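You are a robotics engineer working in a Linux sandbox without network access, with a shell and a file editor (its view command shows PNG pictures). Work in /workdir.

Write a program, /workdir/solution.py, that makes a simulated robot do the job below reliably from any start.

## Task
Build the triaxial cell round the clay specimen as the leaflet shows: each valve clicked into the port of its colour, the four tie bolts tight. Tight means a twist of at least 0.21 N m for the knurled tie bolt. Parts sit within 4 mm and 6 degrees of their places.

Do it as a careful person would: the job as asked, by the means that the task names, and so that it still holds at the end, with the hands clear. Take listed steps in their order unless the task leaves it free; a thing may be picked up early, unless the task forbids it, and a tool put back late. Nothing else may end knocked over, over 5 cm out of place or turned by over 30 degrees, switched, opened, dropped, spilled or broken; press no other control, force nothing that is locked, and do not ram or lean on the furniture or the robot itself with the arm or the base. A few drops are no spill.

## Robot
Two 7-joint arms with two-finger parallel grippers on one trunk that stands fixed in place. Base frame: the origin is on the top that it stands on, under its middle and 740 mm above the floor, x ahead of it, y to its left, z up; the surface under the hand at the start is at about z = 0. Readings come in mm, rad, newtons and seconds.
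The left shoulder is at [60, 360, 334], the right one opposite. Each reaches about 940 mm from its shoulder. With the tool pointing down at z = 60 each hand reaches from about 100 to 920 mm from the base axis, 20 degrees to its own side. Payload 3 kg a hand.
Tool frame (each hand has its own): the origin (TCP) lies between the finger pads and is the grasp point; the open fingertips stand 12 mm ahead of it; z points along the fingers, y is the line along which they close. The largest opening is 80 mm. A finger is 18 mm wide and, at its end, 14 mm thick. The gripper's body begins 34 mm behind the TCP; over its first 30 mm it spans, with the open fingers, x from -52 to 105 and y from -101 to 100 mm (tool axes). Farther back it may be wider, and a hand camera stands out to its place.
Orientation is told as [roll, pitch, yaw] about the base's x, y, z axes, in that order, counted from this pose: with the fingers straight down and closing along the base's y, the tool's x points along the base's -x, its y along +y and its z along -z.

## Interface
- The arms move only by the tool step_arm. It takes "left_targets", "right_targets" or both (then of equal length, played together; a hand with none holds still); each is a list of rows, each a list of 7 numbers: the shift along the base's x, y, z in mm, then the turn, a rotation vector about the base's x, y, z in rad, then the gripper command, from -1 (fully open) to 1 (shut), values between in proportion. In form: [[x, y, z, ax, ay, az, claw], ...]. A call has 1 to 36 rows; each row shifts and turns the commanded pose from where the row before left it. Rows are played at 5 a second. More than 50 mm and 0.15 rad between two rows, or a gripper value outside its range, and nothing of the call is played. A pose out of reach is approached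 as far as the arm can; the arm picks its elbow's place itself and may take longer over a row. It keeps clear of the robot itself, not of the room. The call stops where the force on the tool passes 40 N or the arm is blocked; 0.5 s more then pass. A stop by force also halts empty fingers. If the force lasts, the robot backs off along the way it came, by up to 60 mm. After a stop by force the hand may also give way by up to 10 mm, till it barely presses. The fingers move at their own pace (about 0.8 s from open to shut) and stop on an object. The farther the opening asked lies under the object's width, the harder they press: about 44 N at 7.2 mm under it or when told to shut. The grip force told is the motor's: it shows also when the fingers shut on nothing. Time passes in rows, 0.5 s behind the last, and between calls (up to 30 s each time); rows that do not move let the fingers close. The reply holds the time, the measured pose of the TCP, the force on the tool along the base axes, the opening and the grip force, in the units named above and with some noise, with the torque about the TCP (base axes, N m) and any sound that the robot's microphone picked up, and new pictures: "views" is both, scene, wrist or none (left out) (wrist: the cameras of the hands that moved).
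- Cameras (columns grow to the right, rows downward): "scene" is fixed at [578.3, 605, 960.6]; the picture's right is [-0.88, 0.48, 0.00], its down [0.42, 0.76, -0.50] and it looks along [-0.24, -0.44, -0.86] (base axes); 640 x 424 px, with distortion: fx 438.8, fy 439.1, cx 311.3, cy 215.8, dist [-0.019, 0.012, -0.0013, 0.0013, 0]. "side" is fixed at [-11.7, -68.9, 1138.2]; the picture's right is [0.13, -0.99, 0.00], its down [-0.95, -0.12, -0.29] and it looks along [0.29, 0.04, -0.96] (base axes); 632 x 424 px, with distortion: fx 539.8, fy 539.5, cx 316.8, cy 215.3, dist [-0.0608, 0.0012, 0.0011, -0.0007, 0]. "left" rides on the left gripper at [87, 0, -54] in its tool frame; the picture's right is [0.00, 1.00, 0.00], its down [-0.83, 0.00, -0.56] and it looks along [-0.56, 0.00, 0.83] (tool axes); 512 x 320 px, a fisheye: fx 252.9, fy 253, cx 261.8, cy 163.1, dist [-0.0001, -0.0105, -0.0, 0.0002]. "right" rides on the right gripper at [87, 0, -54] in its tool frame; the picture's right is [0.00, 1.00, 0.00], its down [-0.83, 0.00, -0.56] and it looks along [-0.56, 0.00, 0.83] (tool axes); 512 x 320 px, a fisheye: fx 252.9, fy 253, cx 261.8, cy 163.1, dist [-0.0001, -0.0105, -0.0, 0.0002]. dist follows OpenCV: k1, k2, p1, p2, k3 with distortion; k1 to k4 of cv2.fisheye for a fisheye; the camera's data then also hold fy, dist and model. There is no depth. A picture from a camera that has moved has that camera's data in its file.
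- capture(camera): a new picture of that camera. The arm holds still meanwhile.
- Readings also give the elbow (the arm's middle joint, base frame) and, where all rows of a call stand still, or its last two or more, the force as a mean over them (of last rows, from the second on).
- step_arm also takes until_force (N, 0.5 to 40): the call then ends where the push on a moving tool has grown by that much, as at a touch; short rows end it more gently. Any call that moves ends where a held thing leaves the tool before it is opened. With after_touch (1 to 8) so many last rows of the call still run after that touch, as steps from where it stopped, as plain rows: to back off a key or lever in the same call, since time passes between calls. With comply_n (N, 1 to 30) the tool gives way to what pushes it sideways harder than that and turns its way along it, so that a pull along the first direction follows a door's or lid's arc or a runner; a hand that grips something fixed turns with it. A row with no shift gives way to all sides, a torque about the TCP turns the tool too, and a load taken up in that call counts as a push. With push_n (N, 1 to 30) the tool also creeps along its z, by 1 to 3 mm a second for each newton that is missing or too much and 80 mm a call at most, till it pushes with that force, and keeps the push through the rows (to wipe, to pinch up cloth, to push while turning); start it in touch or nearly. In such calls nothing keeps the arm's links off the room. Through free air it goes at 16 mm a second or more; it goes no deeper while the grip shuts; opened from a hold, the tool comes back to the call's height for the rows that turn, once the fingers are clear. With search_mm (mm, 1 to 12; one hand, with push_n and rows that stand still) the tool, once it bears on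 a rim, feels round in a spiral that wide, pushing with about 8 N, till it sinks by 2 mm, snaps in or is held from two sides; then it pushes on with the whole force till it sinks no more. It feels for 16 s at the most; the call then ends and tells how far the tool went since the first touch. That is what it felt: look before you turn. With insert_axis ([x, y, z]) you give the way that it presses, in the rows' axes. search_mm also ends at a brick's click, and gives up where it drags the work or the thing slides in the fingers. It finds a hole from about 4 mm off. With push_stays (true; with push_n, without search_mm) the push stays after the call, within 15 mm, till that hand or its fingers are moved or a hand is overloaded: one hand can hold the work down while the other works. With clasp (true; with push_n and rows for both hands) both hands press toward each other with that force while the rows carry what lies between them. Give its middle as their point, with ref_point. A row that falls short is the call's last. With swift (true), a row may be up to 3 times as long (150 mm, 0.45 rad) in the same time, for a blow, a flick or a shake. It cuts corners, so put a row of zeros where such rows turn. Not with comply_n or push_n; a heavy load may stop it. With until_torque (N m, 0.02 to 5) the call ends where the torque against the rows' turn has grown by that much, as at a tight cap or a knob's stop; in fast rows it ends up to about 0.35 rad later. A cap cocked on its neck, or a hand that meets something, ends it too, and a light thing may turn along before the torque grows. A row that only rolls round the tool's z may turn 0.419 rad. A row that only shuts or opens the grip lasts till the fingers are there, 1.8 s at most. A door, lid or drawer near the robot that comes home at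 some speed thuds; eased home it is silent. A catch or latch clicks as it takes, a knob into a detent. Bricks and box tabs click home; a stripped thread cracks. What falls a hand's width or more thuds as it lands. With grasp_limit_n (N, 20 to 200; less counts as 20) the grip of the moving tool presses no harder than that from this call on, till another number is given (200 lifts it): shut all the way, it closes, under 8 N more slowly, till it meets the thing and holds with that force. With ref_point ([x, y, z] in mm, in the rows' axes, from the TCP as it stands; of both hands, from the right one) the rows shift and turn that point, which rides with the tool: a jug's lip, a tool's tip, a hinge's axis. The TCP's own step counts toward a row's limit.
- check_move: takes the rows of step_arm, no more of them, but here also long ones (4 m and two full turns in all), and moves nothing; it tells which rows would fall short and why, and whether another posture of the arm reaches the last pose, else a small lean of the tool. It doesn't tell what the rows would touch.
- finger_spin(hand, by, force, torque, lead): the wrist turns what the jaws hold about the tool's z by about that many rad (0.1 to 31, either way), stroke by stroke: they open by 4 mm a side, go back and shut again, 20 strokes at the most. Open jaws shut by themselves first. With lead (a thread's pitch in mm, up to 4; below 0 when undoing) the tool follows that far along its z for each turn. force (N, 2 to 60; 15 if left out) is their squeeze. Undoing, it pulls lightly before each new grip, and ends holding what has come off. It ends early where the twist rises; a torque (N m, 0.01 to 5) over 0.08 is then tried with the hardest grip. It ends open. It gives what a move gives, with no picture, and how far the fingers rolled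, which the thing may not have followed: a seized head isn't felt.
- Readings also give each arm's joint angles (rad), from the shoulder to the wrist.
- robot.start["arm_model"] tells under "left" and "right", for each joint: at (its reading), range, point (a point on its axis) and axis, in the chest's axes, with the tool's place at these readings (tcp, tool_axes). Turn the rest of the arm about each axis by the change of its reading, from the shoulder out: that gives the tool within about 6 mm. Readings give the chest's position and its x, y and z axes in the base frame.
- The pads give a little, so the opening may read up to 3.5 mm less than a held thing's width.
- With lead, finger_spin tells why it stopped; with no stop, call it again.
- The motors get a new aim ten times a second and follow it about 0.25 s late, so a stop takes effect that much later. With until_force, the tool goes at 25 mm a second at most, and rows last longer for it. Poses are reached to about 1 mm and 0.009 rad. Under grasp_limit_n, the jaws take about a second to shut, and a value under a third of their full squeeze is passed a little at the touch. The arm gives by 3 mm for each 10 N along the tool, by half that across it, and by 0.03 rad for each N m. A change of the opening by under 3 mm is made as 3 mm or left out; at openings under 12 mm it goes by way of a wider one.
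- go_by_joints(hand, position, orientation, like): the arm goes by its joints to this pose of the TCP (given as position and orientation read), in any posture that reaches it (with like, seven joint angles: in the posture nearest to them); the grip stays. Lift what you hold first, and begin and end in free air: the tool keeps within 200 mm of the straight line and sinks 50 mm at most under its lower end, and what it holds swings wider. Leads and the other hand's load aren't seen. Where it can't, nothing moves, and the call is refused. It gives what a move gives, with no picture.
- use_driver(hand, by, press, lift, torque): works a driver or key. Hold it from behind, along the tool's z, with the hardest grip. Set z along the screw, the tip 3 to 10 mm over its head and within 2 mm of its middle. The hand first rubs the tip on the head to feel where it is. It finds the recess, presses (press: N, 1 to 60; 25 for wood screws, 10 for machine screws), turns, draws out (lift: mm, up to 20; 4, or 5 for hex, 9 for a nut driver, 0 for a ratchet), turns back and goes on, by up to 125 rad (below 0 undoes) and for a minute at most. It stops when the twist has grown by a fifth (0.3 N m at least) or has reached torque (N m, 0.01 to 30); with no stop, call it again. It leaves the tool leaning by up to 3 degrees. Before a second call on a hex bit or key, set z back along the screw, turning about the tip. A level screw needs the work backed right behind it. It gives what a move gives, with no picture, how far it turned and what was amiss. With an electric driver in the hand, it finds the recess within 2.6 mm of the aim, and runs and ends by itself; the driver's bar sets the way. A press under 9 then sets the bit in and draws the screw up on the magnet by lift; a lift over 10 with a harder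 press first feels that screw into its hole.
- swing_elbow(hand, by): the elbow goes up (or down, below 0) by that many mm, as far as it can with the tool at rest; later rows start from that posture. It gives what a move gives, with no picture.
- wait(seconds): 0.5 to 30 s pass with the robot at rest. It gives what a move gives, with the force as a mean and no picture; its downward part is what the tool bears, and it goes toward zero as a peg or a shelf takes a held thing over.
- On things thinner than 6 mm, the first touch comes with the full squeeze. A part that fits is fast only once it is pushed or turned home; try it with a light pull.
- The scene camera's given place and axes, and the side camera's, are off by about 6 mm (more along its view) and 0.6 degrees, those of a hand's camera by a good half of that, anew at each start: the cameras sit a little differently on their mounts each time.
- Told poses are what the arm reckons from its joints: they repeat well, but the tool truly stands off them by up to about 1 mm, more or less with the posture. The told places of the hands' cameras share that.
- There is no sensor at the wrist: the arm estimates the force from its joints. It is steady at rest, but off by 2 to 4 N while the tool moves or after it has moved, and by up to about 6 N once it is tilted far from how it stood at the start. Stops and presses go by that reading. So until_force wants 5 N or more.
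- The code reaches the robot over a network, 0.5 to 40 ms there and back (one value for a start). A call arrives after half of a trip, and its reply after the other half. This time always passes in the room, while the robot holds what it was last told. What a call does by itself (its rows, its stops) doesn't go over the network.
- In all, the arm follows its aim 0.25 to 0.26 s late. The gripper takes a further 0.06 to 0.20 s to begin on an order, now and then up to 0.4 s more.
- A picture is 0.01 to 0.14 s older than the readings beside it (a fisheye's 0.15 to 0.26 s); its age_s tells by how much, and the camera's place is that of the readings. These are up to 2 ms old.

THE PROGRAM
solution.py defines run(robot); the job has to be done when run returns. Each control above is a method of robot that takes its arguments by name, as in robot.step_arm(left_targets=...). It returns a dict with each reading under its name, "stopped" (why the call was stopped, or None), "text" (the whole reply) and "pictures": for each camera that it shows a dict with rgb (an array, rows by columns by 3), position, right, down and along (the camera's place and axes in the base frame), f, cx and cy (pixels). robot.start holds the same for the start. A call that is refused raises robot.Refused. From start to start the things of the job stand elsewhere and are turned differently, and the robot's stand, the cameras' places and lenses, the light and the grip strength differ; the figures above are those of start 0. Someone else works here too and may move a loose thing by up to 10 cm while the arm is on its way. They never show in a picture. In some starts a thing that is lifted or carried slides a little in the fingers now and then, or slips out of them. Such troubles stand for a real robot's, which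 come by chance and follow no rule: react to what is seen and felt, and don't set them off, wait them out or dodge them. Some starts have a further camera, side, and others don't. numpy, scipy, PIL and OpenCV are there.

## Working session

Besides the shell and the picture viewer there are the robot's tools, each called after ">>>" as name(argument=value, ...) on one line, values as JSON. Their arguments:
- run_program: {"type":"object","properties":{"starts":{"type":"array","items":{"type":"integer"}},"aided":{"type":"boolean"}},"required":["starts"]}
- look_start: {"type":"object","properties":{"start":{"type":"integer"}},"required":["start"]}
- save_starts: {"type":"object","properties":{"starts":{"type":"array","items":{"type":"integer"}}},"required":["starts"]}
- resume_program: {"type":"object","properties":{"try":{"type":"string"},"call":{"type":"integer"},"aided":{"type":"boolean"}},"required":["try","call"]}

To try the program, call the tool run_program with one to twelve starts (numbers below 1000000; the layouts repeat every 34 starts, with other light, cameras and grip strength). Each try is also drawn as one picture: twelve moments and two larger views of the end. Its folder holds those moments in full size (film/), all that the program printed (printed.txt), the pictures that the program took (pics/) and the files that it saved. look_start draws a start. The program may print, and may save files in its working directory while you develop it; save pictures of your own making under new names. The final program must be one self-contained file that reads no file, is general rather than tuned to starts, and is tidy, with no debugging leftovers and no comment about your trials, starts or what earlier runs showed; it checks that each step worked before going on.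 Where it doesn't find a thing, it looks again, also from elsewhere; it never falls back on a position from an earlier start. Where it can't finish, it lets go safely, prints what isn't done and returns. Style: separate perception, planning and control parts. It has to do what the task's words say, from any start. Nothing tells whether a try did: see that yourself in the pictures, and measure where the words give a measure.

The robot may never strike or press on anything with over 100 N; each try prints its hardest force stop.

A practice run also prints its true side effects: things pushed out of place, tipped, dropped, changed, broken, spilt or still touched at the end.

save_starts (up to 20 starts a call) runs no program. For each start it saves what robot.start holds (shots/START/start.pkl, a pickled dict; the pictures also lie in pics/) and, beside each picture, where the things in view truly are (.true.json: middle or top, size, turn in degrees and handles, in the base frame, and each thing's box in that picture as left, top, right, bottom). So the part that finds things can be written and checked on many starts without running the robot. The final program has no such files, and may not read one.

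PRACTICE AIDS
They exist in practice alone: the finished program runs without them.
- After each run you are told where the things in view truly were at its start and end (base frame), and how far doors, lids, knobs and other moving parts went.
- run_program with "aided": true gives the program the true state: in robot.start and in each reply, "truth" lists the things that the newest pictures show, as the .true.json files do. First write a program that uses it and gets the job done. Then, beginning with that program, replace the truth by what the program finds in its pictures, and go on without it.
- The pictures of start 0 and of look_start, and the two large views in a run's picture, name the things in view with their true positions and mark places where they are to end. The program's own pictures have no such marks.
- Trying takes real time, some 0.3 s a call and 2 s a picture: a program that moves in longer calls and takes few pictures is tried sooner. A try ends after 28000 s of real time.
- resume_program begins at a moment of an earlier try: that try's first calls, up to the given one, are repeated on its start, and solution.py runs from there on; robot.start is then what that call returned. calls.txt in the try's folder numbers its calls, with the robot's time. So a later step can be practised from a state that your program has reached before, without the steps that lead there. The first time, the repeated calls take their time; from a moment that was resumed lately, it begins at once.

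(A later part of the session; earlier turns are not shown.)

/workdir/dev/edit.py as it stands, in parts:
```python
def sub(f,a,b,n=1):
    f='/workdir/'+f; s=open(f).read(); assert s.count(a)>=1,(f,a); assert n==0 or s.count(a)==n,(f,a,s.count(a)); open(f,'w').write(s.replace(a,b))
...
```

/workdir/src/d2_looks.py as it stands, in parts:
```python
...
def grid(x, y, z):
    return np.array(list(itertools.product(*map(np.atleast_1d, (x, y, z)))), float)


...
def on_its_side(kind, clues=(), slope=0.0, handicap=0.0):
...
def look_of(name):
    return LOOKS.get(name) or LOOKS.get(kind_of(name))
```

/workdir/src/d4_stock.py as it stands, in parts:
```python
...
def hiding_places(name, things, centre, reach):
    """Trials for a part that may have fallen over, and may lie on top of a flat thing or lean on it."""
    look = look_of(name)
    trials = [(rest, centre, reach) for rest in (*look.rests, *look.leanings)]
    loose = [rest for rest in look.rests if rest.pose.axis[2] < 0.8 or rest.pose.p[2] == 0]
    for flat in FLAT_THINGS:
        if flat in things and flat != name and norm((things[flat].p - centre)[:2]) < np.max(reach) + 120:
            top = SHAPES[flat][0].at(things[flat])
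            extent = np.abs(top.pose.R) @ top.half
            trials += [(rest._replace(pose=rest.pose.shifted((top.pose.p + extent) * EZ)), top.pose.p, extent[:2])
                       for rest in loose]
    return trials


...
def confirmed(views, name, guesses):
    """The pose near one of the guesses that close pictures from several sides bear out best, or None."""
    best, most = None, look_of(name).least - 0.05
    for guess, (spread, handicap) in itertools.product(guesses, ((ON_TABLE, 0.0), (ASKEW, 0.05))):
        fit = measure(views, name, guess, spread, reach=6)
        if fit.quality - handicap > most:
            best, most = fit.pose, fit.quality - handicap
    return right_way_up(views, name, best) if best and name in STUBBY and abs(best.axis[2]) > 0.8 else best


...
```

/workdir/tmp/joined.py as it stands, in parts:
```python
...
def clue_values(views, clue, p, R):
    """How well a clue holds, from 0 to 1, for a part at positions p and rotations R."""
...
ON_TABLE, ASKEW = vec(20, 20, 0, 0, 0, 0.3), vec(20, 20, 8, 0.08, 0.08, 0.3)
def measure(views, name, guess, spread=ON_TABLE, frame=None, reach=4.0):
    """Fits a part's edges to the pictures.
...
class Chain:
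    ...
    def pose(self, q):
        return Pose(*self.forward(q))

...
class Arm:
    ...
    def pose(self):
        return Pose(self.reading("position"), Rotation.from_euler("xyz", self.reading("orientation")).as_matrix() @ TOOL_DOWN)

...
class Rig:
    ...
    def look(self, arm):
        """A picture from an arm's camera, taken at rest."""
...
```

```bash
cd /workdir && cat src/a_head.py src/c_parts.py src/d2_looks.py; cat dev/t_pc.py
```

```text
"""Build the triaxial cell round the clay specimen, in the leaflet's order.

The file has five parts: the parts' dimensions and plain geometry, perception,
planning, control, and the job itself.  Lengths are in mm, angles in rad.
"""
import copy
import itertools
from collections import namedtuple
from contextlib import contextmanager

import cv2
import numpy as np
from scipy import ndimage
from scipy.optimize import least_squares
from scipy.sparse.csgraph import dijkstra
from scipy.spatial.distance import cdist
from scipy.spatial.transform import Rotation

# ============================================================================
# The parts.  Each has its origin in the middle of its underside and z upward.
# ============================================================================

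COLOURS = ("red", "blue", "green", "yellow")
VALVES = [f"valve {colour}" for colour in COLOURS]
BOLTS = [f"bolt {number}" for number in (1, 2, 3, 4)]
DECK = 22.0
SPIGOT_TOP = 33.0
PEDESTAL_TOP = 44.0
PORTS = np.array([[x, -92.0, DECK] for x in (-57, -19, 19, 57)])
BOLT_HOLES = np.array([[x, y, 0.0] for x, y in ((-44, -44), (44, 44), (44, -44), (-44, 44))])
PLATE_FACE = 18.0
RACK_HOLES = np.array([[x, 0.0, 0.0] for x in (-100, -50, 0, 50, 100)])
LEAFLET_FACE = Pose(R=turn(-EY * 0.96))

# Round parts as (radius, bottom, top) sections.
TURNED = {
    "valve": [(4, 0, 12), (8, 12, 32), (10, 32, 47)],
    "ring": [(46.5, 0, 5)],
    "stone": [(19, 0, 6.4)],
    "specimen": [(19, 0, 76)],
    "cap": [(19, 0, 21)],
    "chamber": [(46, 0, 140)],
    "bolt": [(4, 0, 167), (14, 167, 191)],
    "piston": [(6, 0, 115)],
    "anvil": [(13, 0, 22)],
}
FACE_TO_FACE = ("stone", "specimen", "cap")
# The short ones, with the radius of the hole in one of their faces, and whether that is the upper face.
STUBBY = {"cap": (8.85, True), "anvil": (7.0, False)}
SHAPES = {kind: [Solid.cylinder(*s) for s in sections] for kind, sections in TURNED.items()}
SHAPES.update({
    "base": [Solid.block((-75, 75), (-112, 64), (0, DECK)), Solid.cylinder(39, 0, SPIGOT_TOP),
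             Solid.cylinder(19, 0, PEDESTAL_TOP)],
    "plate": [Solid.block((-57, 57), (-57, 57), (0, PLATE_FACE)), Solid.cylinder(16, 0, 46)],
    "tray": [Solid.block((-125, 125), (-50, 50), (0, 8))],
    "valve stand": [Solid.block((-90, 90), (-22, 22), (0, 22))],
    "bolt rack": [Solid.block((-125, 125), (-30, 30), (0, 50))],
    "unseen": [Solid.block((150, 900), (-800, 800), (0, 270))],
    "leaflet": [Solid.block((0, 310), (-212, 212), (-250, 0)).at(LEAFLET_FACE)],
})


def kind_of(name):
    """'valve red' is a valve and 'stone 2' a stone."""
    return name if name in SHAPES else name.split()[0]


def opaque(name):
    """The solids of a part that hide what is behind them."""
    return [] if name in ("ring", "chamber") else SHAPES[kind_of(name)]


def solids_of(things, without=()):
    return [s.at(pose) for name, pose in things.items() if name not in without for s in SHAPES[kind_of(name)]]


# ============================================================================
# Perception: what the parts look like
# ============================================================================

def outline(x, y, z):
    corners = [vec(x[i], y[j], z) for i, j in ((0, 0), (1, 0), (1, 1), (0, 1))]
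    return list(zip(corners, corners[1:] + corners[:1]))


def box_edges(solid):
    (x, y, z) = np.array([solid.pose.p - solid.half, solid.pose.p + solid.half]).T
    return outline(x, y, z[0]) + outline(x, y, z[1])


def grid(x, y, z):
    return np.array(list(itertools.product(*map(np.atleast_1d, (x, y, z)))), float)


def trace(rims, lines, spacing):
    """Points along level circles (radius, centre) and straight lines, with their directions."""
    points, tangents = [np.zeros((0, 3))], [np.zeros((0, 3))]
    for radius, centre in rims:
        spokes = circle(1, 0, int(np.clip(2 * np.pi * radius / spacing, 10, 120)))
        points.append(radius * spokes + (centre if np.ndim(centre) else centre * EZ))
        tangents.append(np.cross(EZ, spokes))
    for a, b in lines:
        a, b = vec(a), vec(b)
        count = int(np.clip(norm(b - a) / spacing, 3, 50))
        points.append(np.linspace(a, b, count + 2)[1:-1])
        tangents.append(np.tile(unit(b - a), (count, 1)))
    return np.vstack(points), np.vstack(tangents)


# A way for a part to lie, turned by up to swing either way, and the clues that give it away.
# A clue is (paint, points) that have that paint, ("not " + paint, points), or
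# ("edge", points, directions).  The search goes through them in their order.
# A rest with a handicap is easily mistaken, and has to fit that much better.
Rest = namedtuple("Rest", "pose swing clues handicap", defaults=[0.0])


class Look:
    """A part's edges, for measuring its pose, and its rests, the usual one first, for searching.

    Leanings are rests with one end propped up on something else.
    """

    def __init__(self, rests, rims=(), walls=(), lines=(), least=0.55, leanings=()):
        self.rests, self.rims, self.walls, self.lines = rests, list(rims), walls, list(lines)
        self.least, self.leanings = least, leanings

    def edges(self, eye, spacing):
        """Edge points and directions as seen from a point in the part's frame."""
        lines = list(self.lines)
        for radius, bottom, top in self.walls:
            if norm(eye[:2]) > 1.5 * radius:
                for side in (1, -1):
                    foot = radius * heading(bearing(eye) + side * np.arccos(radius / norm(eye[:2])))
                    lines.append((foot + bottom * EZ, foot + top * EZ))
        return trace(self.rims, lines, spacing)


def edge_clue(rims=(), lines=(), spacing=8):
    return ("edge", *trace(rims, lines, spacing))


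def upright(clues, height=0.0, swing=0.0):
    return Rest(Pose(height * EZ), swing, clues)


def on_its_side(kind, clues=(), slope=0.0, handicap=0.0):
    sections = TURNED[kind]
    radius, _, top = sections[-1]
    sides = [(vec(0, s * r, a), vec(0, s * r, b)) for r, a, b in sections for s in (1, -1)]
    edges = edge_clue(lines=sides + [(vec(0, -radius, top), vec(0, radius, top))], spacing=max(top / 12, 4))
    height = max(r * np.cos(slope) - z * np.sin(slope) for r, *ends in sections for z in ends)
    pose = Pose([-top / 2 * np.cos(slope), 0, height], turn(EY * (np.pi / 2 - slope)))
    return Rest(pose, np.pi, [*clues, edges], handicap)


def on_its_head(kind, clues=()):
    radius, bottom, top = TURNED[kind][-1]
    return Rest(Pose(top * EZ, turn(EY * np.pi)), 0.0, [*clues, edge_clue([(radius, bottom)], spacing=4)])


def painted(paint, radius, bottom, top):
    """Clues to a section of a round part that lies on its side."""
    along = np.linspace(bottom, top, 5)[[2, 1, 3]]
    return [(paint, grid(0, (0, -0.6 * radius, 0.6 * radius), along)),
            ("not " + paint, np.vstack([grid(0, (-radius - 7, radius + 7), along[1:]), grid(0, (-6, 6), top + 7)]))]


def valve_look(colour):
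    head, beside = painted(colour, *TURNED["valve"][-1])
    body = ("yellow", grid(0, (-4, 4), (16, 22, 28)))
    lying = on_its_side("valve", [head, body, (beside[0], np.vstack([beside[1], grid(0, 0, (2, 6))]))], np.radians(5))
    upended = on_its_head("valve", [(colour, circle(8.5, 36, 8)), ("yellow", circle(6, 13, 6)), (beside[0], circle(22, 40, 8))])
    leanings = [on_its_side("valve", lying.clues[:-1], slope, 0.05) for slope in (-0.35, -0.7, 0.55)]
    return Look([lying, upended], [(8, 47), (9.8, 45), (9.8, 32), (8, 11.8), (2.5, 0)],
                [(4, 3, 12), (8, 12, 32), (9.8, 32, 45)], leanings=leanings)


def block_look(kind, holes, patches):
    edges = box_edges(SHAPES[kind][0])
    return Look([upright([("wood", patches), edge_clue(lines=edges[4:], spacing=15)], swing=np.pi / 2)], holes, lines=edges)


def leaflet_look():
    sides = [LEAFLET_FACE([a, b]) for a, b in outline((0, 297), (-210, 210), 0)]
    margin = LEAFLET_FACE(np.vstack([grid(8, (0, -100, 100), 0), grid((12, 90), (-203, 203), 0)]))
    beside = np.vstack([grid(-14, (0, -100, 100, -200, 200), 0), LEAFLET_FACE(grid((12, 60), (-230, 230), 0))])
    clues = [("paper", margin), ("not paper", beside), edge_clue(lines=sides[3:], spacing=25),
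             edge_clue(lines=sides[::2], spacing=20)]
    return Look([upright(clues, swing=0.6)], lines=sides, least=0.45)


def base_look():
    deck = box_edges(SHAPES["base"][0])
    discs = [(13.7, p + 0.6 * EZ) for p in PORTS]
    holes = [(4.1, p + DECK * EZ) for p in BOLT_HOLES]
    clues = [(colour, p + circle(10, 0, 6)) for colour, p in zip(COLOURS, PORTS)]
    clues += [edge_clue(discs + holes), edge_clue(lines=deck[4:], spacing=15)]
    return Look([upright(clues, swing=np.pi)], discs + holes + [(4.2, p + 0.5 * EZ) for p in PORTS], lines=deck)


def plate_look():
    face = box_edges(SHAPES["plate"][0])[4:]
    holes = [(4.6, p + PLATE_FACE * EZ) for p in BOLT_HOLES]
    clues = [("blue", circle(38, PLATE_FACE, 8)), ("not blue", circle(8, 40, 4)),
             edge_clue(lines=face, spacing=12), edge_clue(holes + [(16, 46)])]
    return Look([upright(clues, swing=np.pi)], holes + [(16, 46), (7.1, 46), (16, PLATE_FACE)], [(16, PLATE_FACE, 46)], face)


def make_looks():
    ring = [("red", circle(43, 3, 16)), ("not red", circle(31, 3, 8)), edge_clue([(46.5, 3), (39.5, 3)])]
    stone = [("cream", circle(12, 6, 6)), ("not cream", circle(28, 6, 8)), edge_clue([(19, 6.4)], spacing=5)]
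    specimen = [("brown", circle(12, 70, 6)), ("brown", circle(12, 8, 6)), edge_clue([(19, 76)], spacing=5)]
    cap = [edge_clue([(19, 21)], spacing=6), edge_clue([(8.85, 21)], spacing=4), ("grey", circle(13, 21, 6))]
    chamber = [edge_clue([(46, z)], spacing=12) for z in (115.7, 25, 140)]
    bands = [("cream", grid(-44, (0, -14, 14), (30, 110))), ("grey", grid(-44, (-14, 14), (12, 48, 92, 128))),
             edge_clue(lines=[(vec(-44.5, -18, z), vec(-44.5, 18, z)) for z in (25, 35.5, 105.7, 115.7)])]
    bolt, knob = [("yellow", circle(8, 185, 6)), edge_clue([(14, 191)], spacing=4)], painted("yellow", 13, 174, 191)
    streaks = [edge_clue(lines=[(vec(0, y, 0), vec(0, y, 115)) for y in ys], spacing=s) for ys, s in (((0,), 12), ((-3, 3), 5))]
    piston = [*streaks, ("not edgy", grid(0, (-3, 0, 3), (-7, -11, 122, 126))), ("not wood", grid(0, (-4, 4), (10, 57, 105)))]
    anvil = [("dark", circle(7, 16, 6)), ("not dark", circle(28, 11, 8))]
    return {
        "base": base_look(),
        "plate": plate_look(),
        "leaflet": leaflet_look(),
        "tray": block_look("tray", [], grid((0, -10, 115, -115), (40, -40), 8)),
        "valve stand": block_look("valve stand", [(4.8, p) for p in grid((-57, -19, 19, 57), 0, 22)],
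                                  grid((0, -78, 78), (13, -13), 22)),
        "bolt rack": block_look("bolt rack", [], grid((0, -115, 115, 60, -60), (20, -20), 50)),
        **{f"valve {colour}": valve_look(colour) for colour in COLOURS},
        "ring": Look([upright(ring, 17), upright(ring)], [(46.5, 4.7), (39.9, 4.7)]),
        "stone": Look([upright(stone, 17), upright(stone)], [(19, 6.4), (19, 0)]),
        "specimen": Look([upright(specimen), on_its_side("specimen", painted("brown", 19, 0, 76))],
                         [(19, 76), (19, 0)], [(19, 0, 76)]),
        "cap": Look([upright(cap), on_its_head("cap", cap[2:]), on_its_side("cap")],
                    [(19, 21), (8.85, 21), (19, 0)], [(19, 0, 21)]),
        "chamber": Look([upright(chamber), on_its_side("chamber", bands, handicap=0.18)],
                        [(46, z) for z in (0, 25, 35.5, 105.7, 115.7, 140)], [(46, 0, 140)], least=0.4),
        "bolt": Look([upright(bolt, 6), on_its_side("bolt", knob, 0.06)],
                     [(13.55, 191), (13.55, 177), (7.9, 168)], [(13.55, 177, 191), (3.9, 0, 167)],
                     leanings=[on_its_side("bolt", knob, slope, 0.04) for slope in (-0.1, -0.26, -0.42, -0.6, 0.2, 0.35)]),
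        "piston": Look([upright([edge_clue([(5.5, 114.5)], spacing=2)], 6), on_its_side("piston", piston)],
                       [(4.5, 115), (6, 113.5)], [(6, 3, 113)],
                       leanings=[on_its_side("piston", piston[:3], slope, 0.06) for slope in (0.25, 0.5, 0.75)]),
        "anvil": Look([upright(anvil + [edge_clue([(12.5, 20)], spacing=4)]), on_its_head("anvil", anvil),
                       on_its_side("anvil", painted("dark", 13, 0, 22))],
                      [(13, 0), (13, 19.5), (10.5, 22)], [(13, 0, 19.5)]),
    }


LOOKS = make_looks()


def look_of(name):
    return LOOKS.get(name) or LOOKS.get(kind_of(name))


from off2 import *
import re
from sheet import sheet
ims=[];tags=[]
for pat in('059_start31','059_start32','059_start33','059_start28'):
    r=Run(pat); lines=[l for l in open(r.d+'/log.txt')]
    for k,l in enumerate(lines):
        m=re.search(r'find piston \[(.*?)\]',l)
        if m and 'confirmed piston' in lines[k+1]:
            i=int(re.search(r'#(\d+)',lines[k+1])[1]); V=[r.view(i+d) for d in range(3)]; T=V[0].things; g=T['piston']; V=[v.behind(solids_of(T,['piston'])) for v in V]
            f=measure(V,'piston',g,reach=6); pts=f.pose(grid(0,0,np.linspace(8,107,12)))
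            out=[]
            for v in V:
                s=v.sees(pts); h=v.sample(v.layer('hsv'),v.pixels(pts)); out.append((int(s.sum()),np.median(h,0)[1:].round(2).tolist()))
            print(pat[4:],i,f.pose.p.round(),f'q{f.quality:.2f} n{f.seen}',lines[k+1].split('err')[-1].strip()[:28],[(a,[round(x,2) for x in b]) for a,b in out])
            v=V[0]; c=v.pixels(middle_of('piston',f.pose)).astype(int); ims.append(cv2.copyMakeBorder(v.rgb,90,90,90,90,0)[c[1]:c[1]+180,c[0]:c[0]+180,::-1]); tags.append(f'{pat[-2:]} {i}')
sheet(ims,6,tags=tags,sc=1.1)
```

```bash
cd /workdir && cat src/j_job.py
```

```text
# ============================================================================
# The job
# ============================================================================

WayOut = namedtuple("WayOut", "point direction")
Errand = namedtuple("Errand", [*Plan._fields, "parked"])


class Workshop:
    """The robot's moves, looks and grasps, of which the steps of the job are made."""

    def __init__(self, robot):
        self.rig = Rig(robot)
        self.things, self.arms = self.rig.things, list(self.rig.arms.values())
        self.able = self.arms
        self.fitted = []
        self.lost = {}

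    # ---- getting about ----

    def plans(self, arm, options, without=(), opening=None, load=True, other_q=None):
        """The options that the arm can follow, best first."""
        room = self.rig.room(arm, without, other_q)
        steps = 1 if all(o.way[0] is o.way[-1] for o in options) else 4
        return best_ways(room, arm.hand, options, arm.carried(opening, load), arm.q, steps)

    def best_plan(self, arms, options, without, opening=None):
        """The best plan that any of the arms can follow, with the other arm parked; or None.

        The jaws are as wide as each option's note says, unless an opening is given.
        """
        plans = []
        for arm, width in itertools.product(arms, sorted({opening or option.note.opening for option in options})):
            group = [option for option in options if opening or option.note.opening == width]
            other = self.rig.other(arm)
            parked = parking_posture(other.chain, other.q, group[0].way[0].p)
            plans += [(plan, parked) for plan in self.plans(arm, group, without, width, False, parked)[:1]]
        return min((Errand(*plan, parked) for plan, parked in plans), key=lambda plan: plan.cost, default=None)

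    @contextmanager
    def shunning(self, arm, posture):
        """A posture in which the arm fails is shunned from then on."""
        try:
            yield
        except Trouble:
            if arm.holds or not arm.load:
                arm.shunned.append(posture)
            raise

    def travel(self, arm, posture):
        with self.shunning(arm, posture):
            self.rig.travel(arm, posture)

    def go(self, arm, options, tries=3):
        """Takes the arm to the best of the options that it gets to."""
        plans = self.plans(arm, options)
        if not plans:
            raise Trouble(f"the {arm.hand} hand has no room")
        try:
            self.travel(arm, plans[0].entry)
        except Trouble:
            if tries == 1:
                raise
            self.go(arm, options, tries - 1)

    def enter(self, plan):
        """Clears the other arm away, and brings the plan's arm to its entry."""
        arm = self.rig.arms[plan.hand]
        self.park(self.rig.other(arm), plan.parked)
        if not arm.load:
            arm.set_opening(plan.option.note.opening)
        self.travel(arm, plan.entry)
        return arm

    def park(self, arm, posture=PARKING[0]):
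        """Takes an arm out of the way; if the other one hinders that, it goes first."""
        try:
            self.rig.travel(arm, posture, roughly=20)
        except Trouble:
            self.rig.travel(self.rig.other(arm), PARKING[0], roughly=20)
            self.rig.travel(arm, posture, roughly=20)

    def approach(self, arm, tool, direction=EZ, short=0.0, guarded=0.0):
        """Lines up with a pose and goes straight in, to that much short of it; the guarded end goes by feel."""
        start = tool.shifted(direction * dot(arm.pose.p - tool.p, direction))
        if norm(arm.pose.twist_to(start) * vec(1, 1, 1, 100, 100, 100)) > 2:
            arm.glide(start, 60)
        arm.way_out = WayOut(start.p, direction)
        if dot(arm.pose.p - tool.p, direction) > short + guarded + 3:
            arm.glide(tool.shifted((short + guarded) * direction), 70)
        if guarded:
            arm.settle(tool.shifted((short + guarded) * direction))
            arm.glide(tool.shifted(short * direction), 25, until_force=9)
        arm.settle(tool.shifted(short * direction))

    def lower(self, arm, tool, force=6.0, beyond=0.0, speed=8.0, along=0.0):
        """Lowers the load gently to a tool pose, or a little beyond; returns by how much it stayed short."""
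        arm.feel(arm.way_to(tool, along) - beyond * EZ, force, speed)
        self.check_grip(arm)
        return arm.pose.p[2] - tool.p[2]

    def leave(self, arm):
        """Takes the hand back out the way it came in."""
        if arm.way_out:
            point, direction = arm.way_out
            arm.glide(arm.pose.shifted(direction * dot(point - arm.pose.p, direction)), 80)
            arm.way_out = None

    # ---- looking ----

    def survey(self, yaw=0.0):
        """Pictures of the whole table, taken from above everything on it."""
        views = []
        self.things["unseen"] = Pose()
        try:
            for arm in self.arms:
                self.park(self.rig.other(arm))
                arm.set_opening(arm.OPEN)
                side, own = arm.chain.side, []
                for x, y in SURVEY_POINTS[::side]:
                    self.go(arm, viewing_options(arm.eye, vec(x, side * y, 0), 430, side * yaw, 0.3 + abs(yaw)))
                    own.append(self.rig.look(arm))
                arm.eye.white = np.median([view.table_colour() for view in own], axis=0)
                views += own
        finally:
            del self.things["unseen"]
        return views

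    def calibrate(self, arm):
        """Turns the hand round above the base, at two heights, to learn how its camera sits."""
        self.park(self.rig.other(arm))
        base, views = self.things["base"], []
        for height, yaws in ((260, (-3, -1, 1, 3)), (130, (3.4, 1.2, -1.2, -3.4))):
            for yaw in yaws:
                for plan in self.plans(arm, hovering_options(base([0, -24, 0]), height, yaw * np.pi / 4))[:1]:
                    self.travel(arm, plan.entry)
                    views.append(self.of(self.rig.look(arm), "base"))
        fit = calibrate(views, base)
        if fit is None or fit.quality < 0.7:
            raise Trouble(f"the {arm.hand} camera's pictures of the base do not agree")
        self.things["base"] = fit.pose
        return fit

    def get_bearings(self):
        """Finds all things on the table, and learns how the two cameras sit."""
        views = self.survey()
        stock = take_stock(views)
        if len(stock) <= len(STOCK):
            views += self.survey(np.pi / 2)
            stock = take_stock(views)
        if not {"base", "leaflet", "bolt rack"} <= set(stock):
            raise Trouble("the base, the leaflet or the bolt rack is not seen")
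        self.things.update(stock)
        for arm in self.arms[::-1]:
            self.calibrate(arm)
        self.things.update(take_stock(views), base=self.things["base"])

    def of(self, view, name):
        """The view as far as nothing else hides that part in it."""
        loads = {arm.load: arm.pose * arm.held for arm in self.arms if arm.load}
        return view.behind(solids_of({**self.things, **loads}, [name]))

    @property
    def landmark(self):
        """The part by which the cell is found: the base, until the plate hides it."""
        return "plate" if "plate" in self.fitted else "base"

    def note(self, name, pose):
        """Notes where a part is; the rest of the cell goes along with its landmark."""
        if name == self.landmark == "plate":
            pose = Pose.flat(pose.p, self.things[name].yaw + wrap(pose.yaw - self.things[name].yaw, np.pi / 2))
        if name == self.landmark:
            moved = pose * self.things[name].inverse()
            self.things.update({part: moved * self.things[part] for part in ["base"] + self.fitted if part in self.things})
        self.things[name] = pose
        self.lost.pop(name, None)

    def locate(self, view, name):
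        """Finds a resting part in a close view, at its known place or not far from it."""
        view, known = self.of(view, name), self.things[name]
        fit = measure_around([view], name, known)
        pose = fit.pose
        if fit.quality < look_of(name).least - 0.05:
            pose = find([view], name, self.things, [(resting_as(name, known), known.p, 130)])
        if pose is None:
            self.lost[name] = known
            raise Trouble(f"the {name} is not where it was")
        self.note(name, pose)
        return self.things[name]

    def view_from(self, point, distance, yaw, slant=0.0):
        """A picture of a point from about that far and that side, taken by the free hand that gets the best view."""
        free = [arm for arm in self.arms if not arm.load]
        screens = [solid for solid in self.rig.room(free[0]).solids + self.rig.room(free[0]).own if solid.distance(point) > 10]
        options = viewing_options(free[0].eye, point, distance, yaw, 1.0, (slant, 0.3 - slant, 0.15, 0.5, 0.7), screens)
        plan = self.best_plan(free, options, [])
        if plan is None:
            raise Trouble("no hand has room for a look")
        return self.rig.look(self.enter(plan))

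    def lookouts(self, name):
        """Yields pictures in which to search for a part, with the trials for that: near by first, then all over."""
        last = self.lost.get(name)
        as_it_was = [(resting_as(name, last), last.p, 130)] if last else []

        def trials(centre, reach):
            return as_it_was + (hiding_places(name, self.things, centre, reach) if name != self.landmark else [])

        if last:
            yield [self.view_from(last.p - 50 * heading(yaw), 310, yaw) for yaw in (0, 2.1, -2.1)], trials(last.p, 190)
        for yaw in (0.0, np.pi / 2) if not any(arm.load for arm in self.arms) else ():
            yield self.survey(yaw), trials(TABLE_MIDDLE, TABLE_REACH)

    def examine(self, name, pose):
        """Looks closely at a part that may have tumbled; returns how it truly lies, or None if it is not there."""
        if kind_of(name) not in (*LOW_GRIPS, *STUBBY) and pose.axis[2] > 0.8:
            return pose
        middle, size = middle_of(name, pose), TURNED[kind_of(name)][-1][2]
        self.things[name] = pose
        try:
            views = [self.of(self.view_from(middle, 165 + size / 3, yaw, 0.3), name) for yaw in (1.0, 3.1, -1.0)]
        finally:
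            del self.things[name]
        found = find(views, name, self.things, hiding_places(name, self.things, middle, 20 + size / 2))
        return confirmed(views, name, [found, pose] if found else [pose])

    def seek(self, name):
        """Searches for a part that has gone astray."""
        if name != self.landmark:
            self.things.pop(name, None)
        ruled_out = []
        for views, trials in self.lookouts(name):
            views = [self.of(view, name) for view in views]
            pose = piston_in_rack(views, self.things["bolt rack"]) if name == "piston" else None
            if pose:
                return self.note(name, pose)
            for _ in range(3):
                guess = find(views, name, self.things, trials, ruled_out)
                if guess is None:
                    break
                pose = self.examine(name, guess)
                if pose:
                    return self.note(name, pose)
                ruled_out.append(guess.p)
        raise Trouble(f"the {name} is not to be found")

    # ---- grasping and letting go ----

    def check_grip(self, arm):
        if not arm.holds:
            raise Trouble(f"the {arm.load} has left the hand")

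    def check_load(self, arm, view):
        """Makes sure that the hand still holds its load, and sees how it lies there now."""
        self.check_grip(arm)
        fit = measure_held(view, arm.load, arm.held)
        if fit.quality > 0.3:
            arm.held = fit.pose

    def grasp(self, arm, name, pose, grip):
        tool = arm.pose
        arm.set_opening(0, grip.force)
        width = arm.opening
        if abs(width - grip.width) > 3 if grip.width else width < 5:
            arm.set_opening(grip.opening)
            if name not in self.fitted and name in self.things:
                self.lost[name] = pose
            raise Trouble(f"the jaws shut to {width:.0f} mm on the {name}")
        arm.load, arm.grip, arm.held = name, grip._replace(width=width), closed_on(tool, pose, grip)

    def let_go(self, arm):
        """Opens the jaws; returns where that leaves the load."""
        pose = arm.pose * arm.held
        arm.set_opening(arm.grip.release)
        arm.load = None
        return pose

    def reach_for(self, name, options_for, arms):
        """Brings a hand above a part by the best of options_for(name, pose), and takes a close look.

        Returns the arm, and the plan with its way corrected by that look.
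        """
        for _ in range(4):
            planned = self.things[name]
            plan = self.best_plan(arms, options_for(name, planned), [name])
            if plan is None:
                raise Trouble(f"no hand has room at the {name}")
            arm, spot = self.enter(plan), plan.option.note.height * EZ
            pose = self.locate(self.rig.look(arm), name)
            twist = vec(pose(spot) - planned(spot), rotvec_of(turn_onto(planned.axis, pose.axis)))
            if norm(twist[:3]) < 4 and norm(twist[3:]) < 0.15:
                return arm, plan._replace(option=plan.option._replace(way=[tool.nudged(twist) for tool in plan.option.way]))
        raise Trouble(f"the {name} does not keep its place")

    def pick(self, name, options_for, arms):
        arm, plan = self.reach_for(name, options_for, arms)
        with self.shunning(arm, plan.inner):
            self.approach(arm, plan.option.way[0], guarded=26)
            self.grasp(arm, name, self.things[name], plan.option.note)
        del self.things[name]
        self.leave(arm)
        self.check_grip(arm)

    def shoves(self, name, pose):
        return shoves(self.rig.room(self.arms[0], [name]), name, pose)

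    def shove(self, name):
        """Pushes a part along the table with one finger."""
        arm, plan = self.reach_for(name, self.shoves, self.arms)
        (_, end, start, _), before = plan.option.way, self.things[name]
        with self.shunning(arm, plan.inner):
            self.approach(arm, start, guarded=26)
            self.things[name] = self.lost[name] = before.shifted(0.8 * (end.p - start.p))
            arm.glide(end, 25, until_force=12)
        self.leave(arm)
        self.seek(name)
        if norm(self.things[name].p - before.p) < 5:
            arm.shunned.append(plan.inner)

    def stand_up(self, name):
        """Stands a tube that has fallen over on its end."""
        arm, plan = self.reach_for(name, raisings, self.arms)
        _, *swing, mouth, _ = plan.option.way
        pose = self.things[name]
        if dot(pose.axis, mouth.axis) > 0:
            pose = end_for_end(name, pose)
        with self.shunning(arm, plan.inner):
            self.approach(arm, mouth, -mouth.axis, guarded=26)
            self.grasp(arm, name, pose, plan.option.note)
        del self.things[name]
        for tool in swing[::-1]:
            arm.glide(tool, 35)
            arm.way_out = WayOut(arm.pose.p + HOVER * EZ, EZ)
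        self.things[name] = settled(name, self.let_go(arm))
        self.leave(arm)

    def pickers(self, name, pose):
        """The arms that are to pick a part up, so that it ends in a hand that is able to fit it."""
        if pose.axis[2] > 0.8:
            return self.able
        return self.arms if kind_of(name) in STUBBY else [self.rig.other(arm) for arm in self.able]

    def cost_of(self, name, pose, options_for=grasps, arms=None):
        plan = self.best_plan(arms or self.pickers(name, pose), options_for(name, pose), [name])
        return plan.cost if plan else np.inf

    def get_at(self, name):
        """Picks a part up as it is wanted; in a tight corner it makes do with any grasp, or else with a shove."""
        if name not in self.things:
            self.seek(name)
        pose = self.things[name]
        if name == "chamber" and pose.axis[2] < 0.8:
            return self.stand_up(name)
        direct, pinched, shoved = self.cost_of(name, pose), np.inf, np.inf
        if direct > 7:
            pinched = self.cost_of(name, pose, pinches, self.arms) + 2
            shoved = self.cost_of(name, pose, self.shoves, self.arms) + 6
        if direct <= min(pinched, shoved):
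            self.pick(name, grasps, self.pickers(name, pose))
        elif pinched <= shoved:
            self.pick(name, pinches, self.arms)
        else:
            self.shove(name)

    def laying_plan(self, arm):
        """A plan for putting the load down on an open stretch of table, where it is easy to grasp again."""
        name, room = arm.load, self.rig.room(arm, other_q=PARKING[0])
        best, least = None, np.inf
        for spot in open_spots(room, arm.pose.p):
            plan = self.best_plan([arm], laying_options(room, spot, name, arm.held), [], arm.grip.release)
            cost = plan.cost + min(self.cost_of(name, settled(name, plan.option.way[0] * arm.held)), 50) if plan else np.inf
            if cost < least:
                best, least = plan, cost
            if least < 8:
                break
        if best is None:
            raise Trouble(f"there is no room to put the {name} down")
        return best

    def set_aside(self, arm):
        name, plan = arm.load, self.laying_plan(arm)
        self.enter(plan)
        self.approach(arm, plan.option.way[0], short=20)
        self.lower(arm, plan.option.way[0], speed=15)
        pose = self.let_go(arm)
        self.things[name] = settled(name, pose)
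        self.leave(arm)
        if angle_between(pose.axis, self.things[name].axis) > 0.25:
            self.lost[name] = self.things[name]
            self.seek(name)
            # A short part's ends look alike from the side, but it has not swapped them.
            found = self.things[name]
            if name in STUBBY and abs(found.axis[2]) < 0.8 and dot(found.axis, pose.axis) < -0.3:
                self.things[name] = end_for_end(name, found)

    def hand_over(self, giver):
        """Passes a part that is held low to the other hand, which takes its top."""
        taker, name = self.rig.other(giver), giver.load
        grip = GRIPS[kind_of(name)]
        self.check_load(giver, self.rig.look(giver))
        for _ in range(3):
            held = giver.held
            grip = grip._replace(height=max(grip.height, giver.grip.height + 24, held.inverse().p[2] + 24))
            for offer in self.plans(giver, offering_options(held, grip.height, giver.chain.side)):
                tool = offer.option.way[0]
                takes = self.plans(taker, taking_options(tool, tool * held, grip), [name], grip.opening, other_q=offer.inner)
                if takes:
                    break
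            else:
                self.set_aside(giver)
                raise Trouble(f"the hands have no room to pass the {name}")
            self.travel(giver, offer.inner)
            self.check_load(giver, self.rig.look(giver))
            if angle_between(held.axis, giver.held.axis) < 0.12:
                break
        taker.set_opening(grip.opening)
        self.travel(taker, takes[0].entry)
        view = self.rig.look(taker)
        self.check_grip(giver)
        pose = measure([view], name, giver.pose * giver.held, vec(1.5, 1.5, 1.5, 0.01, 0.01, 0.01), reach=6).pose
        take = min((o.way[0] for o in taking_options(giver.pose, pose, grip)), key=lambda t: norm(taker.pose.twist_to(t)[3:]))
        self.approach(taker, take, -take.axis, guarded=18)
        self.grasp(taker, name, pose, grip)
        self.let_go(giver)
        giver.way_out = WayOut(backed_off(giver.pose).p, -giver.pose.axis)
        self.leave(giver)
        self.leave(taker)

    def take(self, name):
        """Gets a part, by its top, into a hand that is able to fit it; returns that arm."""
        for _ in range(12):
            arm = next((arm for arm in self.arms if arm.load == name), None)
            if arm is None:
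                self.get_at(name)
            elif arm.grip.use == "fit" and arm in self.able and arm.held.axis[2] < -0.7:
                return arm
            elif arm.grip.use == "pass" and self.rig.other(arm) in self.able:
                self.hand_over(arm)
            else:
                self.set_aside(arm)
        raise Trouble(f"the {name} does not come into a hand as it should")

    def note_loss(self, name, pose):
        """Notes where a part has gone that left the hand at that pose.  A bolt that ran through the plate stands in it."""
        if name in BOLTS and "plate" in self.fitted:
            holes = self.things["plate"](BOLT_HOLES)
            hole = holes[norm(holes - pose.p).argmin()]
            if norm((hole - pose.p)[:2]) < 10 and pose.p[2] < hole[2]:
                self.things[name] = Pose(vec(hole[:2], DECK))
                return
        self.lost[name] = settled(name, pose)

    def recover(self):
        """Brings the hands back into free air after a trouble, and looks for what has gone astray."""
        for arm in sorted(self.arms, key=lambda arm: arm.way_out is None):
            arm.rest()
            if arm.load and not arm.holds:
                self.note_loss(arm.load, arm.pose * arm.held)
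                arm.load = None
            if not arm.load and arm.asked_opening == 0:
                arm.set_opening(arm.grip.release)
            self.leave(arm)
        for name in list(self.lost):
            self.seek(name)
```

```bash
cd /workdir && cat src/d1_view.py; sed -n 1,110p src/d3_find.py
```

```text
# ============================================================================
# Perception: pictures
# ============================================================================

FAR_OFF = 1e4


def told_camera(picture):
    axes = np.array([picture["right"], picture["down"], picture["along"]], float).T
    return Pose(picture["position"], Rotation.from_matrix(axes).as_matrix())


def ramp(value, start, end):
    return np.clip((value - start) / (end - start), 0, 1)


# Ranges of hue, saturation and brightness, with the table taken as plain grey of brightness 1.
PAINTS = {
    "red": ((-10, 13), (0.35, 2), (0.2, 9)),
    "brown": ((17, 27), (0.42, 2), (0.15, 9)),
    "wood": ((29, 37), (0.28, 0.62), (0.3, 9)),
    "yellow": ((41, 56), (0.35, 2), (0.25, 9)),
    "green": ((110, 155), (0.28, 2), (0.2, 9)),
    "blue": ((208, 232), (0.4, 2), (0.2, 9)),
    "cream": ((35, 68), (0.09, 0.24), (0.9, 9)),
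    "paper": ((30, 90), (0.08, 0.3), (0.45, 9)),
    "dark": ((-400, 400), (-1, 0.3), (-1, 0.62)),
    "grey": ((-400, 400), (-1, 0.12), (0.65, 9)),
}


def gripper_blocks(opening):
    """The parts of a gripper that its own camera sees, as x, y, z ranges in the tool frame."""
    blocks = [((-54, 23), vec(y, y + 26), (-60, -32)) for y in range(-104, 104, 26)]
    for side in (1, -1):
        inner = opening / 2
        blocks.append(((-10, 11), side * vec(inner - 1.5, inner + 16), (-14, 14.5)))
        blocks.append(((-12, 12.5), side * vec(inner + 2, inner + 22), (-22, -4)))
        blocks.append(((-13, 13.5), side * vec(inner + 4, inner + 30), (-34, -14)))
    return blocks


class View:
    """A picture from a hand's fisheye camera, with the camera's place."""

    def __init__(self, picture, eye, opening, robot_spheres):
        self.eye, self.told = eye, told_camera(picture)
        self.focus, self.centre = vec(picture["f"], picture["fy"]), vec(picture["cx"], picture["cy"])
        self.lens = vec(np.array(picture["dist"])[::-1], 1)
        self.rgb = picture["rgb"]
        self.layers = {}
        self.depth = self._free_depth(opening, robot_spheres)
        self.clear = self.depth == FAR_OFF

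    @property
    def camera(self):
        return self.told * self.eye.correction

    @property
    def tool(self):
        return self.told * self.eye.mount.inverse()

    def pixels(self, points, camera=None):
        camera = camera or self.camera
        local = (points - camera.p) @ camera.R
        radius = np.hypot(local[..., 0], local[..., 1]) + 1e-9
        angle = np.arctan2(radius, local[..., 2])
        bent = angle * np.polyval(self.lens, np.minimum(angle, 1.4) ** 2)
        return self.centre + self.focus * local[..., :2] * (bent / radius)[..., None]

    def _free_depth(self, opening, robot_spheres):
        """How far each pixel sees before it meets the robot; the lens's black corners see nothing."""
        depth, camera = np.full(self.rgb.shape[:2], FAR_OFF, np.float32), self.camera
        outlines = []
        for *centre, radius in robot_spheres:
            towards = centre - camera.p
            if angle_between(towards, camera.axis) < 1.5:
                outlines.append((norm(towards), centre + circle(1.1 * radius)[:, :2] @ np.array(across(unit(towards)))))
        for block in np.sort(gripper_blocks(opening)) + vec(-1, 1) * (0 if self.eye.calibrated else 5):
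            outlines.append((0.0, self.tool(list(itertools.product(*block)))))
        for distance, outline in sorted(outlines, key=lambda o: -o[0]):
            cv2.fillConvexPoly(depth, cv2.convexHull(self.pixels(outline).round().astype(np.int32)), float(distance))
        rows, columns = np.indices(depth.shape)
        depth[np.hypot(columns - self.centre[0], rows - self.centre[1]) > 1.03 * self.focus[0]] = 0
        depth[[0, 1, -2, -1]] = depth[:, [0, 1, -2, -1]] = 0
        return depth

    def rays(self, pixels):
        """Unit vectors from the camera through the pixels."""
        flat = (pixels - self.centre) / self.focus
        angles = np.linspace(0, 1.4, 100)
        angle = np.interp(norm(flat), angles * np.polyval(self.lens, angles ** 2), angles)[..., None]
        return np.concatenate([unit(flat) * np.sin(angle), np.cos(angle)], -1) @ self.camera.R.T

    def behind(self, solids):
        """The same view, knowing that these solids hide a part of it."""
        rows, columns = self.clear.shape
        rays = self.rays(np.dstack(np.meshgrid(np.arange(0.5, columns, 2), np.arange(0.5, rows, 2))))
        depth, eye = np.full(rays.shape[:2], FAR_OFF, np.float32), self.camera.p
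        for solid in solids:
            size, towards = norm(solid.half + solid.rounding * vec(1, 0, 0)) + 3, solid.pose.p - eye
            near = rays @ towards > np.sqrt(max(towards @ towards - size ** 2, 0)) - size * (norm(towards) < size)
            depth[near] = np.minimum(depth[near], solid.first_hit(eye, rays[near], 1.5))
        view = copy.copy(self)
        view.depth = np.minimum(self.depth, cv2.resize(depth, (columns, rows), interpolation=cv2.INTER_NEAREST))
        return view

    def sample(self, image, pixels, how=cv2.INTER_LINEAR):
        """The image's values at an array (..., 2) of pixels."""
        flat = pixels.reshape(-1, 2).astype(np.float32)
        width = 1024
        padded = np.zeros((-(-len(flat) // width) * width or width, 2), np.float32)
        padded[:len(flat)] = flat
        values = cv2.remap(image, padded.reshape(-1, width, 2), None, how)
        return values.reshape(len(padded), -1)[:len(flat)].reshape(pixels.shape[:-1] + image.shape[2:])

    def sees(self, points, pixels=None):
        pixels = self.pixels(points) if pixels is None else pixels
        return self.sample(self.depth, pixels, cv2.INTER_NEAREST) > np.maximum(norm(points - self.camera.p) - 5, 0)

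    def mm_per_pixel(self, point):
        return norm(point - self.camera.p) / self.focus[0]

    def table_colour(self):
        """The colour that most of the picture has."""
        return np.median(self.rgb[self.clear], axis=0)

    def layer(self, name):
        """The picture balanced to a grey table, or a measure taken of that."""
        if name not in self.layers:
            self.layers[name] = self._make_layer(name).astype(np.float32)
        return self.layers[name]

    def _make_layer(self, name):
        if name == "balanced":
            image = self.rgb / self.eye.white
            grey = self.clear & (np.ptp(image, axis=-1) < 0.12 * image.max(-1))
            return image / np.percentile(image[grey] if grey.any() else image, 60)
        if name == "contrast":
            red, green, blue = np.moveaxis(np.sqrt(self.layer("balanced") + 0.05), -1, 0)
            return cv2.GaussianBlur(np.dstack([(red + green + blue) / 1.5, 1.5 * (red - green), red + green - 2 * blue]), None, 0.7)
        if name == "grain":
            dx, dy = (cv2.Sobel(self.layer("contrast"), -1, *order, scale=1 / 8) for order in ((1, 0), (0, 1)))
            tensor = cv2.GaussianBlur(np.dstack([dot(dx, dx) - dot(dy, dy), 2 * dot(dx, dy), dot(dx, dx) + dot(dy, dy)]), None, 0.8)
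            return tensor[..., :2] / (tensor[..., 2:] + 0.025 ** 2)
        if name == "edgy":
            return norm(self.layer("grain"))
        if name == "hsv":
            return cv2.cvtColor(cv2.GaussianBlur(self.layer("balanced"), None, 0.7), cv2.COLOR_RGB2HSV)
        hue, saturation, value = np.moveaxis(self.layer("hsv"), -1, 0)
        measures = ((hue + 60) % 360 - 60, saturation, value)
        match = 1.0
        for measure, (low, high), soft in zip(measures, PAINTS[name], (4, 0.07, 0.15)):
            match = match * ramp(measure, low - soft, low) * ramp(measure, high + soft, high)
        return match


class Eye:
    """A hand's camera: where it is said to sit on the tool, and how far off that is."""

    def __init__(self):
        self.mounts = []
        self.correction, self.calibrated = Pose(), False
        self.white = np.ones(3)

    def note(self, tool, picture):
        self.mounts.append(tool.inverse() * told_camera(picture))
        turns = Rotation.from_matrix([m.R for m in self.mounts])
        self.mount = Pose(np.mean([m.p for m in self.mounts], 0), turns.mean().as_matrix())


# ============================================================================
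# Perception: searching and measuring
# ============================================================================

def clue_values(views, clue, p, R):
    """How well a clue holds, from 0 to 1, for a part at positions p and rotations R."""
    name, points = clue[:2]
    places = points @ np.swapaxes(R, -1, -2) + p[:, None]
    middles = places.mean(1)
    worth = np.array([v.sees(middles) / norm(middles - v.camera.p) ** 7 for v in views])
    worth = worth / (worth.max(0) + 1e-40) if len(views) > 1 else np.ones((1, len(p)))
    total, weight = np.zeros(places.shape[:2]), np.full(places.shape[:2], 1e-3)
    for view, share in zip(views, worth):
        use = np.flatnonzero(share > 0.12)
        pixels = view.pixels(places[use])
        if name == "edge":
            dx, dy = np.moveaxis(unit(view.pixels(places[use] + clue[2] @ np.swapaxes(R[use], -1, -2)) - pixels), -1, 0)
            value = dot(view.sample(view.layer("grain"), pixels), np.stack([dy * dy - dx * dx, -2 * dx * dy], -1))
        else:
            value = view.sample(view.layer(name.split()[-1]), pixels)
            value = 1 - value if name.startswith("not") else value
        seen = view.sees(places[use], pixels) * share[use, None]
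        total[use] += value * seen
        weight[use] += seen
    counted = weight > 0.01
    return (total / weight).sum(1) / np.maximum(counted.sum(1), 0.6 * len(points))


def best_of(scores, count):
    """The indices of the best scores, with no leaning among those that are much alike."""
    return np.argsort(np.random.default_rng(0).uniform(0, 0.01, len(scores)) - scores)[:count]


def search(views, rest, centre, reach, count=3):
    """The likeliest poses of a part that rests so within reach (x, y) of centre, with their scores."""
    step = np.clip(1.7 * min(v.mm_per_pixel(centre) for v in views), 1.5, 3.0)
    p = grid(*(np.arange(c - r, c + r, step) for c, r in zip(centre, np.broadcast_to(reach, 2))), 0)
    R = np.broadcast_to(rest.pose.R, (len(p), 3, 3))
    if rest.swing:
        paint, points = rest.clues[0][:2]
        anchor = rest.pose(points[0] if paint != "edge" else points[len(points) // 4])
        paint = "edgy" if paint == "edge" else paint
        spots = p[clue_values(views, (paint, anchor[None] * EZ), p, np.broadcast_to(np.eye(3), R.shape)) > 0.4]
        spots = spots[::len(spots) // 12000 + 1]
        size = max(norm(rest.pose(clue[1]) - anchor).max() for clue in rest.clues)
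        yaws = turn(np.outer(np.arange(-rest.swing, rest.swing, np.clip(1.5 * step / size, 0.04, 0.15)), EZ))
        p = (spots[:, None] + yaws @ (rest.pose.p - anchor * vec(1, 1, 0))).reshape(-1, 3)
        R = np.tile(yaws @ rest.pose.R, (len(spots), 1, 1))
    else:
        p = p + rest.pose.p
    score = np.zeros(len(p))
    for clue, keep in zip(rest.clues, [20000, 8000] + [4000] * len(rest.clues)):
        for first in range(0, len(p), 20000):
            part = slice(first, first + 20000)
            score[part] += clue_values(views, clue, p[part], R[part]) / len(rest.clues)
        best = best_of(score, keep)
        p, R, score = p[best], R[best], score[best]
    found, best = [], np.argsort(-score)
    p, R, score = p[best], R[best], score[best]
    while len(p) and len(found) < count:
        found.append((score[0], Pose(p[0], R[0])))
        apart = norm(p - p[0]) > 12
        p, R, score = p[apart], R[apart], score[apart]
    return found


Matches = namedtuple("Matches", "view points normals pixels strength")
Measure = namedtuple("Measure", "pose quality seen")


def match_edges(view, name, pose, reach):
    """The picture's edges that lie within reach pixels of the part's visible edges."""
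    eye = pose.inverse()(view.camera.p)
    points, tangents = look_of(name).edges(eye, 3 * view.mm_per_pixel(pose.p))
    places = pose(points)
    pixels = view.pixels(places)
    along = view.pixels(pose(points + tangents)) - pixels
    normals = unit(along)[:, ::-1] * [1, -1]
    shown = view.sees(places, pixels + 2 * normals) & view.sees(places, pixels - 2 * normals)
    for solid in opaque(name):
        shown &= solid.first_hit(eye, points - eye, -0.5) > 1
    points, pixels, normals, along = points[shown], pixels[shown], normals[shown], unit(along[shown])
    offsets = np.arange(-reach - 1, reach + 1.1, 0.5)
    lines = pixels[:, None] + offsets[:, None] * normals[:, None]
    profile = sum(view.sample(view.layer("contrast"), lines + k * along[:, None]) for k in (-1, 0, 1)) / 3
    slope = norm(profile[:, 2:] - profile[:, :-2])
    before, at, after = slope[:, :-2], slope[:, 1:-1], slope[:, 2:]
    peaks = ((at >= before) & (at > after)) * np.sqrt(at) * np.exp(-(offsets[2:-2] / reach) ** 2)
    row, best = np.arange(len(points)), peaks.argmax(1)
    before, at, after = before[row, best], at[row, best], after[row, best]
    shift = offsets[2:-2][best] + np.clip(0.25 * (after - before) / (2 * at - before - after + 1e-9), -0.25, 0.25)
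    strength = ramp(at, 0.008, 0.04) * (peaks[row, best] > 0)
    return Matches(view, points, normals, pixels + shift[:, None] * normals, strength)


def misfit(matches, pose, camera=None):
    return dot(matches.view.pixels(pose(matches.points), camera) - matches.pixels, matches.normals)


def solve(residuals, strength, start, spread, scale):
    """Robust least squares for unknowns that are thought to lie within spread of nought."""
    x, free = start.copy(), np.flatnonzero(spread)
    for _ in range(4):
        r = residuals(x)
        J = np.stack([(residuals(x + 1e-4 * np.eye(len(x))[k]) - r) / 1e-4 for k in free], -1)
        weight = strength / (1 + (r / scale) ** 2) ** 2
        prior = 1 / spread[free] ** 2
        x[free] -= np.linalg.solve(J.T @ (J * weight[:, None]) + np.diag(prior), J.T @ (weight * r) + prior * x[free])
    return x
```

```bash
cd /workdir && cat > tmp/e.py <<'EOF'
import sys; sys.path.insert(0,'/workdir/dev')
from edit import *
sub('src/d1_view.py','''    "grey": ((-400, 400), (-1, 0.12), (0.65, 9)),
''','''    "grey": ((-400, 400), (-1, 0.12), (0.65, 9)),
    "steel": ((-400, 400), (-1, 0.2), (-1, 9)),
''')
sub('src/d2_looks.py','''    piston = [*streaks, ("not edgy", grid(0, (-3, 0, 3), (-7, -11, 122, 126))), ("not wood", grid(0, (-4, 4), (10, 57, 105)))]
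''','''    steel = ("steel", grid(0, (-3, 3), (10, 34, 57, 81, 105)))
    piston = [*streaks, steel, ("not edgy", grid(0, (-3, 0, 3), (-7, -11, 122, 126)))]
''')
sub('src/d2_looks.py','''leanings=[on_its_side("piston", piston[:3], slope, 0.06) for slope in (0.25, 0.5, 0.75)]),''',
 '''leanings=[on_its_side("piston", piston, slope, 0.06) for slope in (0.25, 0.5, 0.75)], hallmark=steel),''')
sub('src/d2_looks.py','''    Leanings are rests with one end propped up on something else.
    """

    def __init__(self, rests, rims=(), walls=(), lines=(), least=0.55, leanings=()):
        self.rests, self.rims, self.walls, self.lines = rests, list(rims), walls, list(lines)
        self.least, self.leanings = least, leanings
''','''    Leanings are rests with one end propped up on something else.  The hallmark is a clue that
    has to hold in a close look.
    """

    def __init__(self, rests, rims=(), walls=(), lines=(), least=0.55, leanings=(), hallmark=None):
        self.rests, self.rims, self.walls, self.lines = rests, list(rims), walls, list(lines)
        self.least, self.leanings, self.hallmark = least, leanings, hallmark
''')
sub('src/d4_stock.py','''    best, most = None, look_of(name).least - 0.05
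    for guess, (spread, handicap) in itertools.product(guesses, ((ON_TABLE, 0.0), (ASKEW, 0.05))):
        fit = measure(views, name, guess, spread, reach=6)
        if fit.quality - handicap > most:
''','''    look = look_of(name)
    best, most = None, look.least - 0.05
    for guess, (spread, handicap) in itertools.product(guesses, ((ON_TABLE, 0.0), (ASKEW, 0.05))):
        fit = measure(views, name, guess, spread, reach=6)
        marked = not look.hallmark or clue_values(views, look.hallmark, fit.pose.p[None], fit.pose.R[None])[0] > 0.6
        if marked and fit.quality - handicap > most:
''')
EOF
python3 tmp/e.py && ./build.sh && cd dev && sed -i 's/^            print(pat\[4:\],i,/            print(clue_values(V,LOOKS["piston"].hallmark,f.pose.p[None],f.pose.R[None]).round(2),pat[4:],i,/' t_pc.py && timeout 500 python3 t_pc.py 2>&1 | cut -c1-120
```

```text
2829 solution.py
[1.] start31 74 [ 329. -471.    6.] q0.60 n299 [ 0.3 -1.2  0. ] tilt 90.0/9 [(12, [0.01, 0.74]), (12, [0.06, 1.1]), (12,
[1.] start31 85 [ 469. -449.    6.] q0.69 n298 [-0.2 -0.7  0. ] tilt 90.0/9 [(12, [0.08, 1.14]), (12, [0.09, 1.27]), (12
[0.42] start31 97 [324.  10.  24.] q0.17 n298 [-130.6  489.7  -28. ] tilt  [(12, [0.5, 0.75]), (12, [0.39, 0.88]), (12, 
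[0.] start31 105 [464. -72.  24.] q0.17 n276 [-140.4  163.8  -28. ] tilt  [(12, [0.68, 0.93]), (12, [0.65, 0.97]), (12, 
[0.8] start32 68 [301. -97.  24.] q0.28 n298 [ 27.2 129.9 -32. ] tilt 90. [(12, [0.06, 0.52]), (12, [0.04, 0.68]), (12, 
[0.67] start32 71 [ 427. -113.   24.] q0.35 n265 [0.3 0.3 0. ] tilt 90.0/90 [(12, [0.01, 0.94]), (12, [0.4, 0.82]), (12,
[0.] start33 39 [ 206. -165.    6.] q0.56 n139 [-61.6  18.4   0. ] tilt 90. [(6, [0.08, 0.51]), (6, [0.09, 0.58]), (4, [
[0.] start28 47 [393. -21.  24.] q0.15 n314 [  22.   273.3 -102. ] tilt  [(12, [0.69, 0.98]), (12, [0.69, 0.93]), (12, [
```

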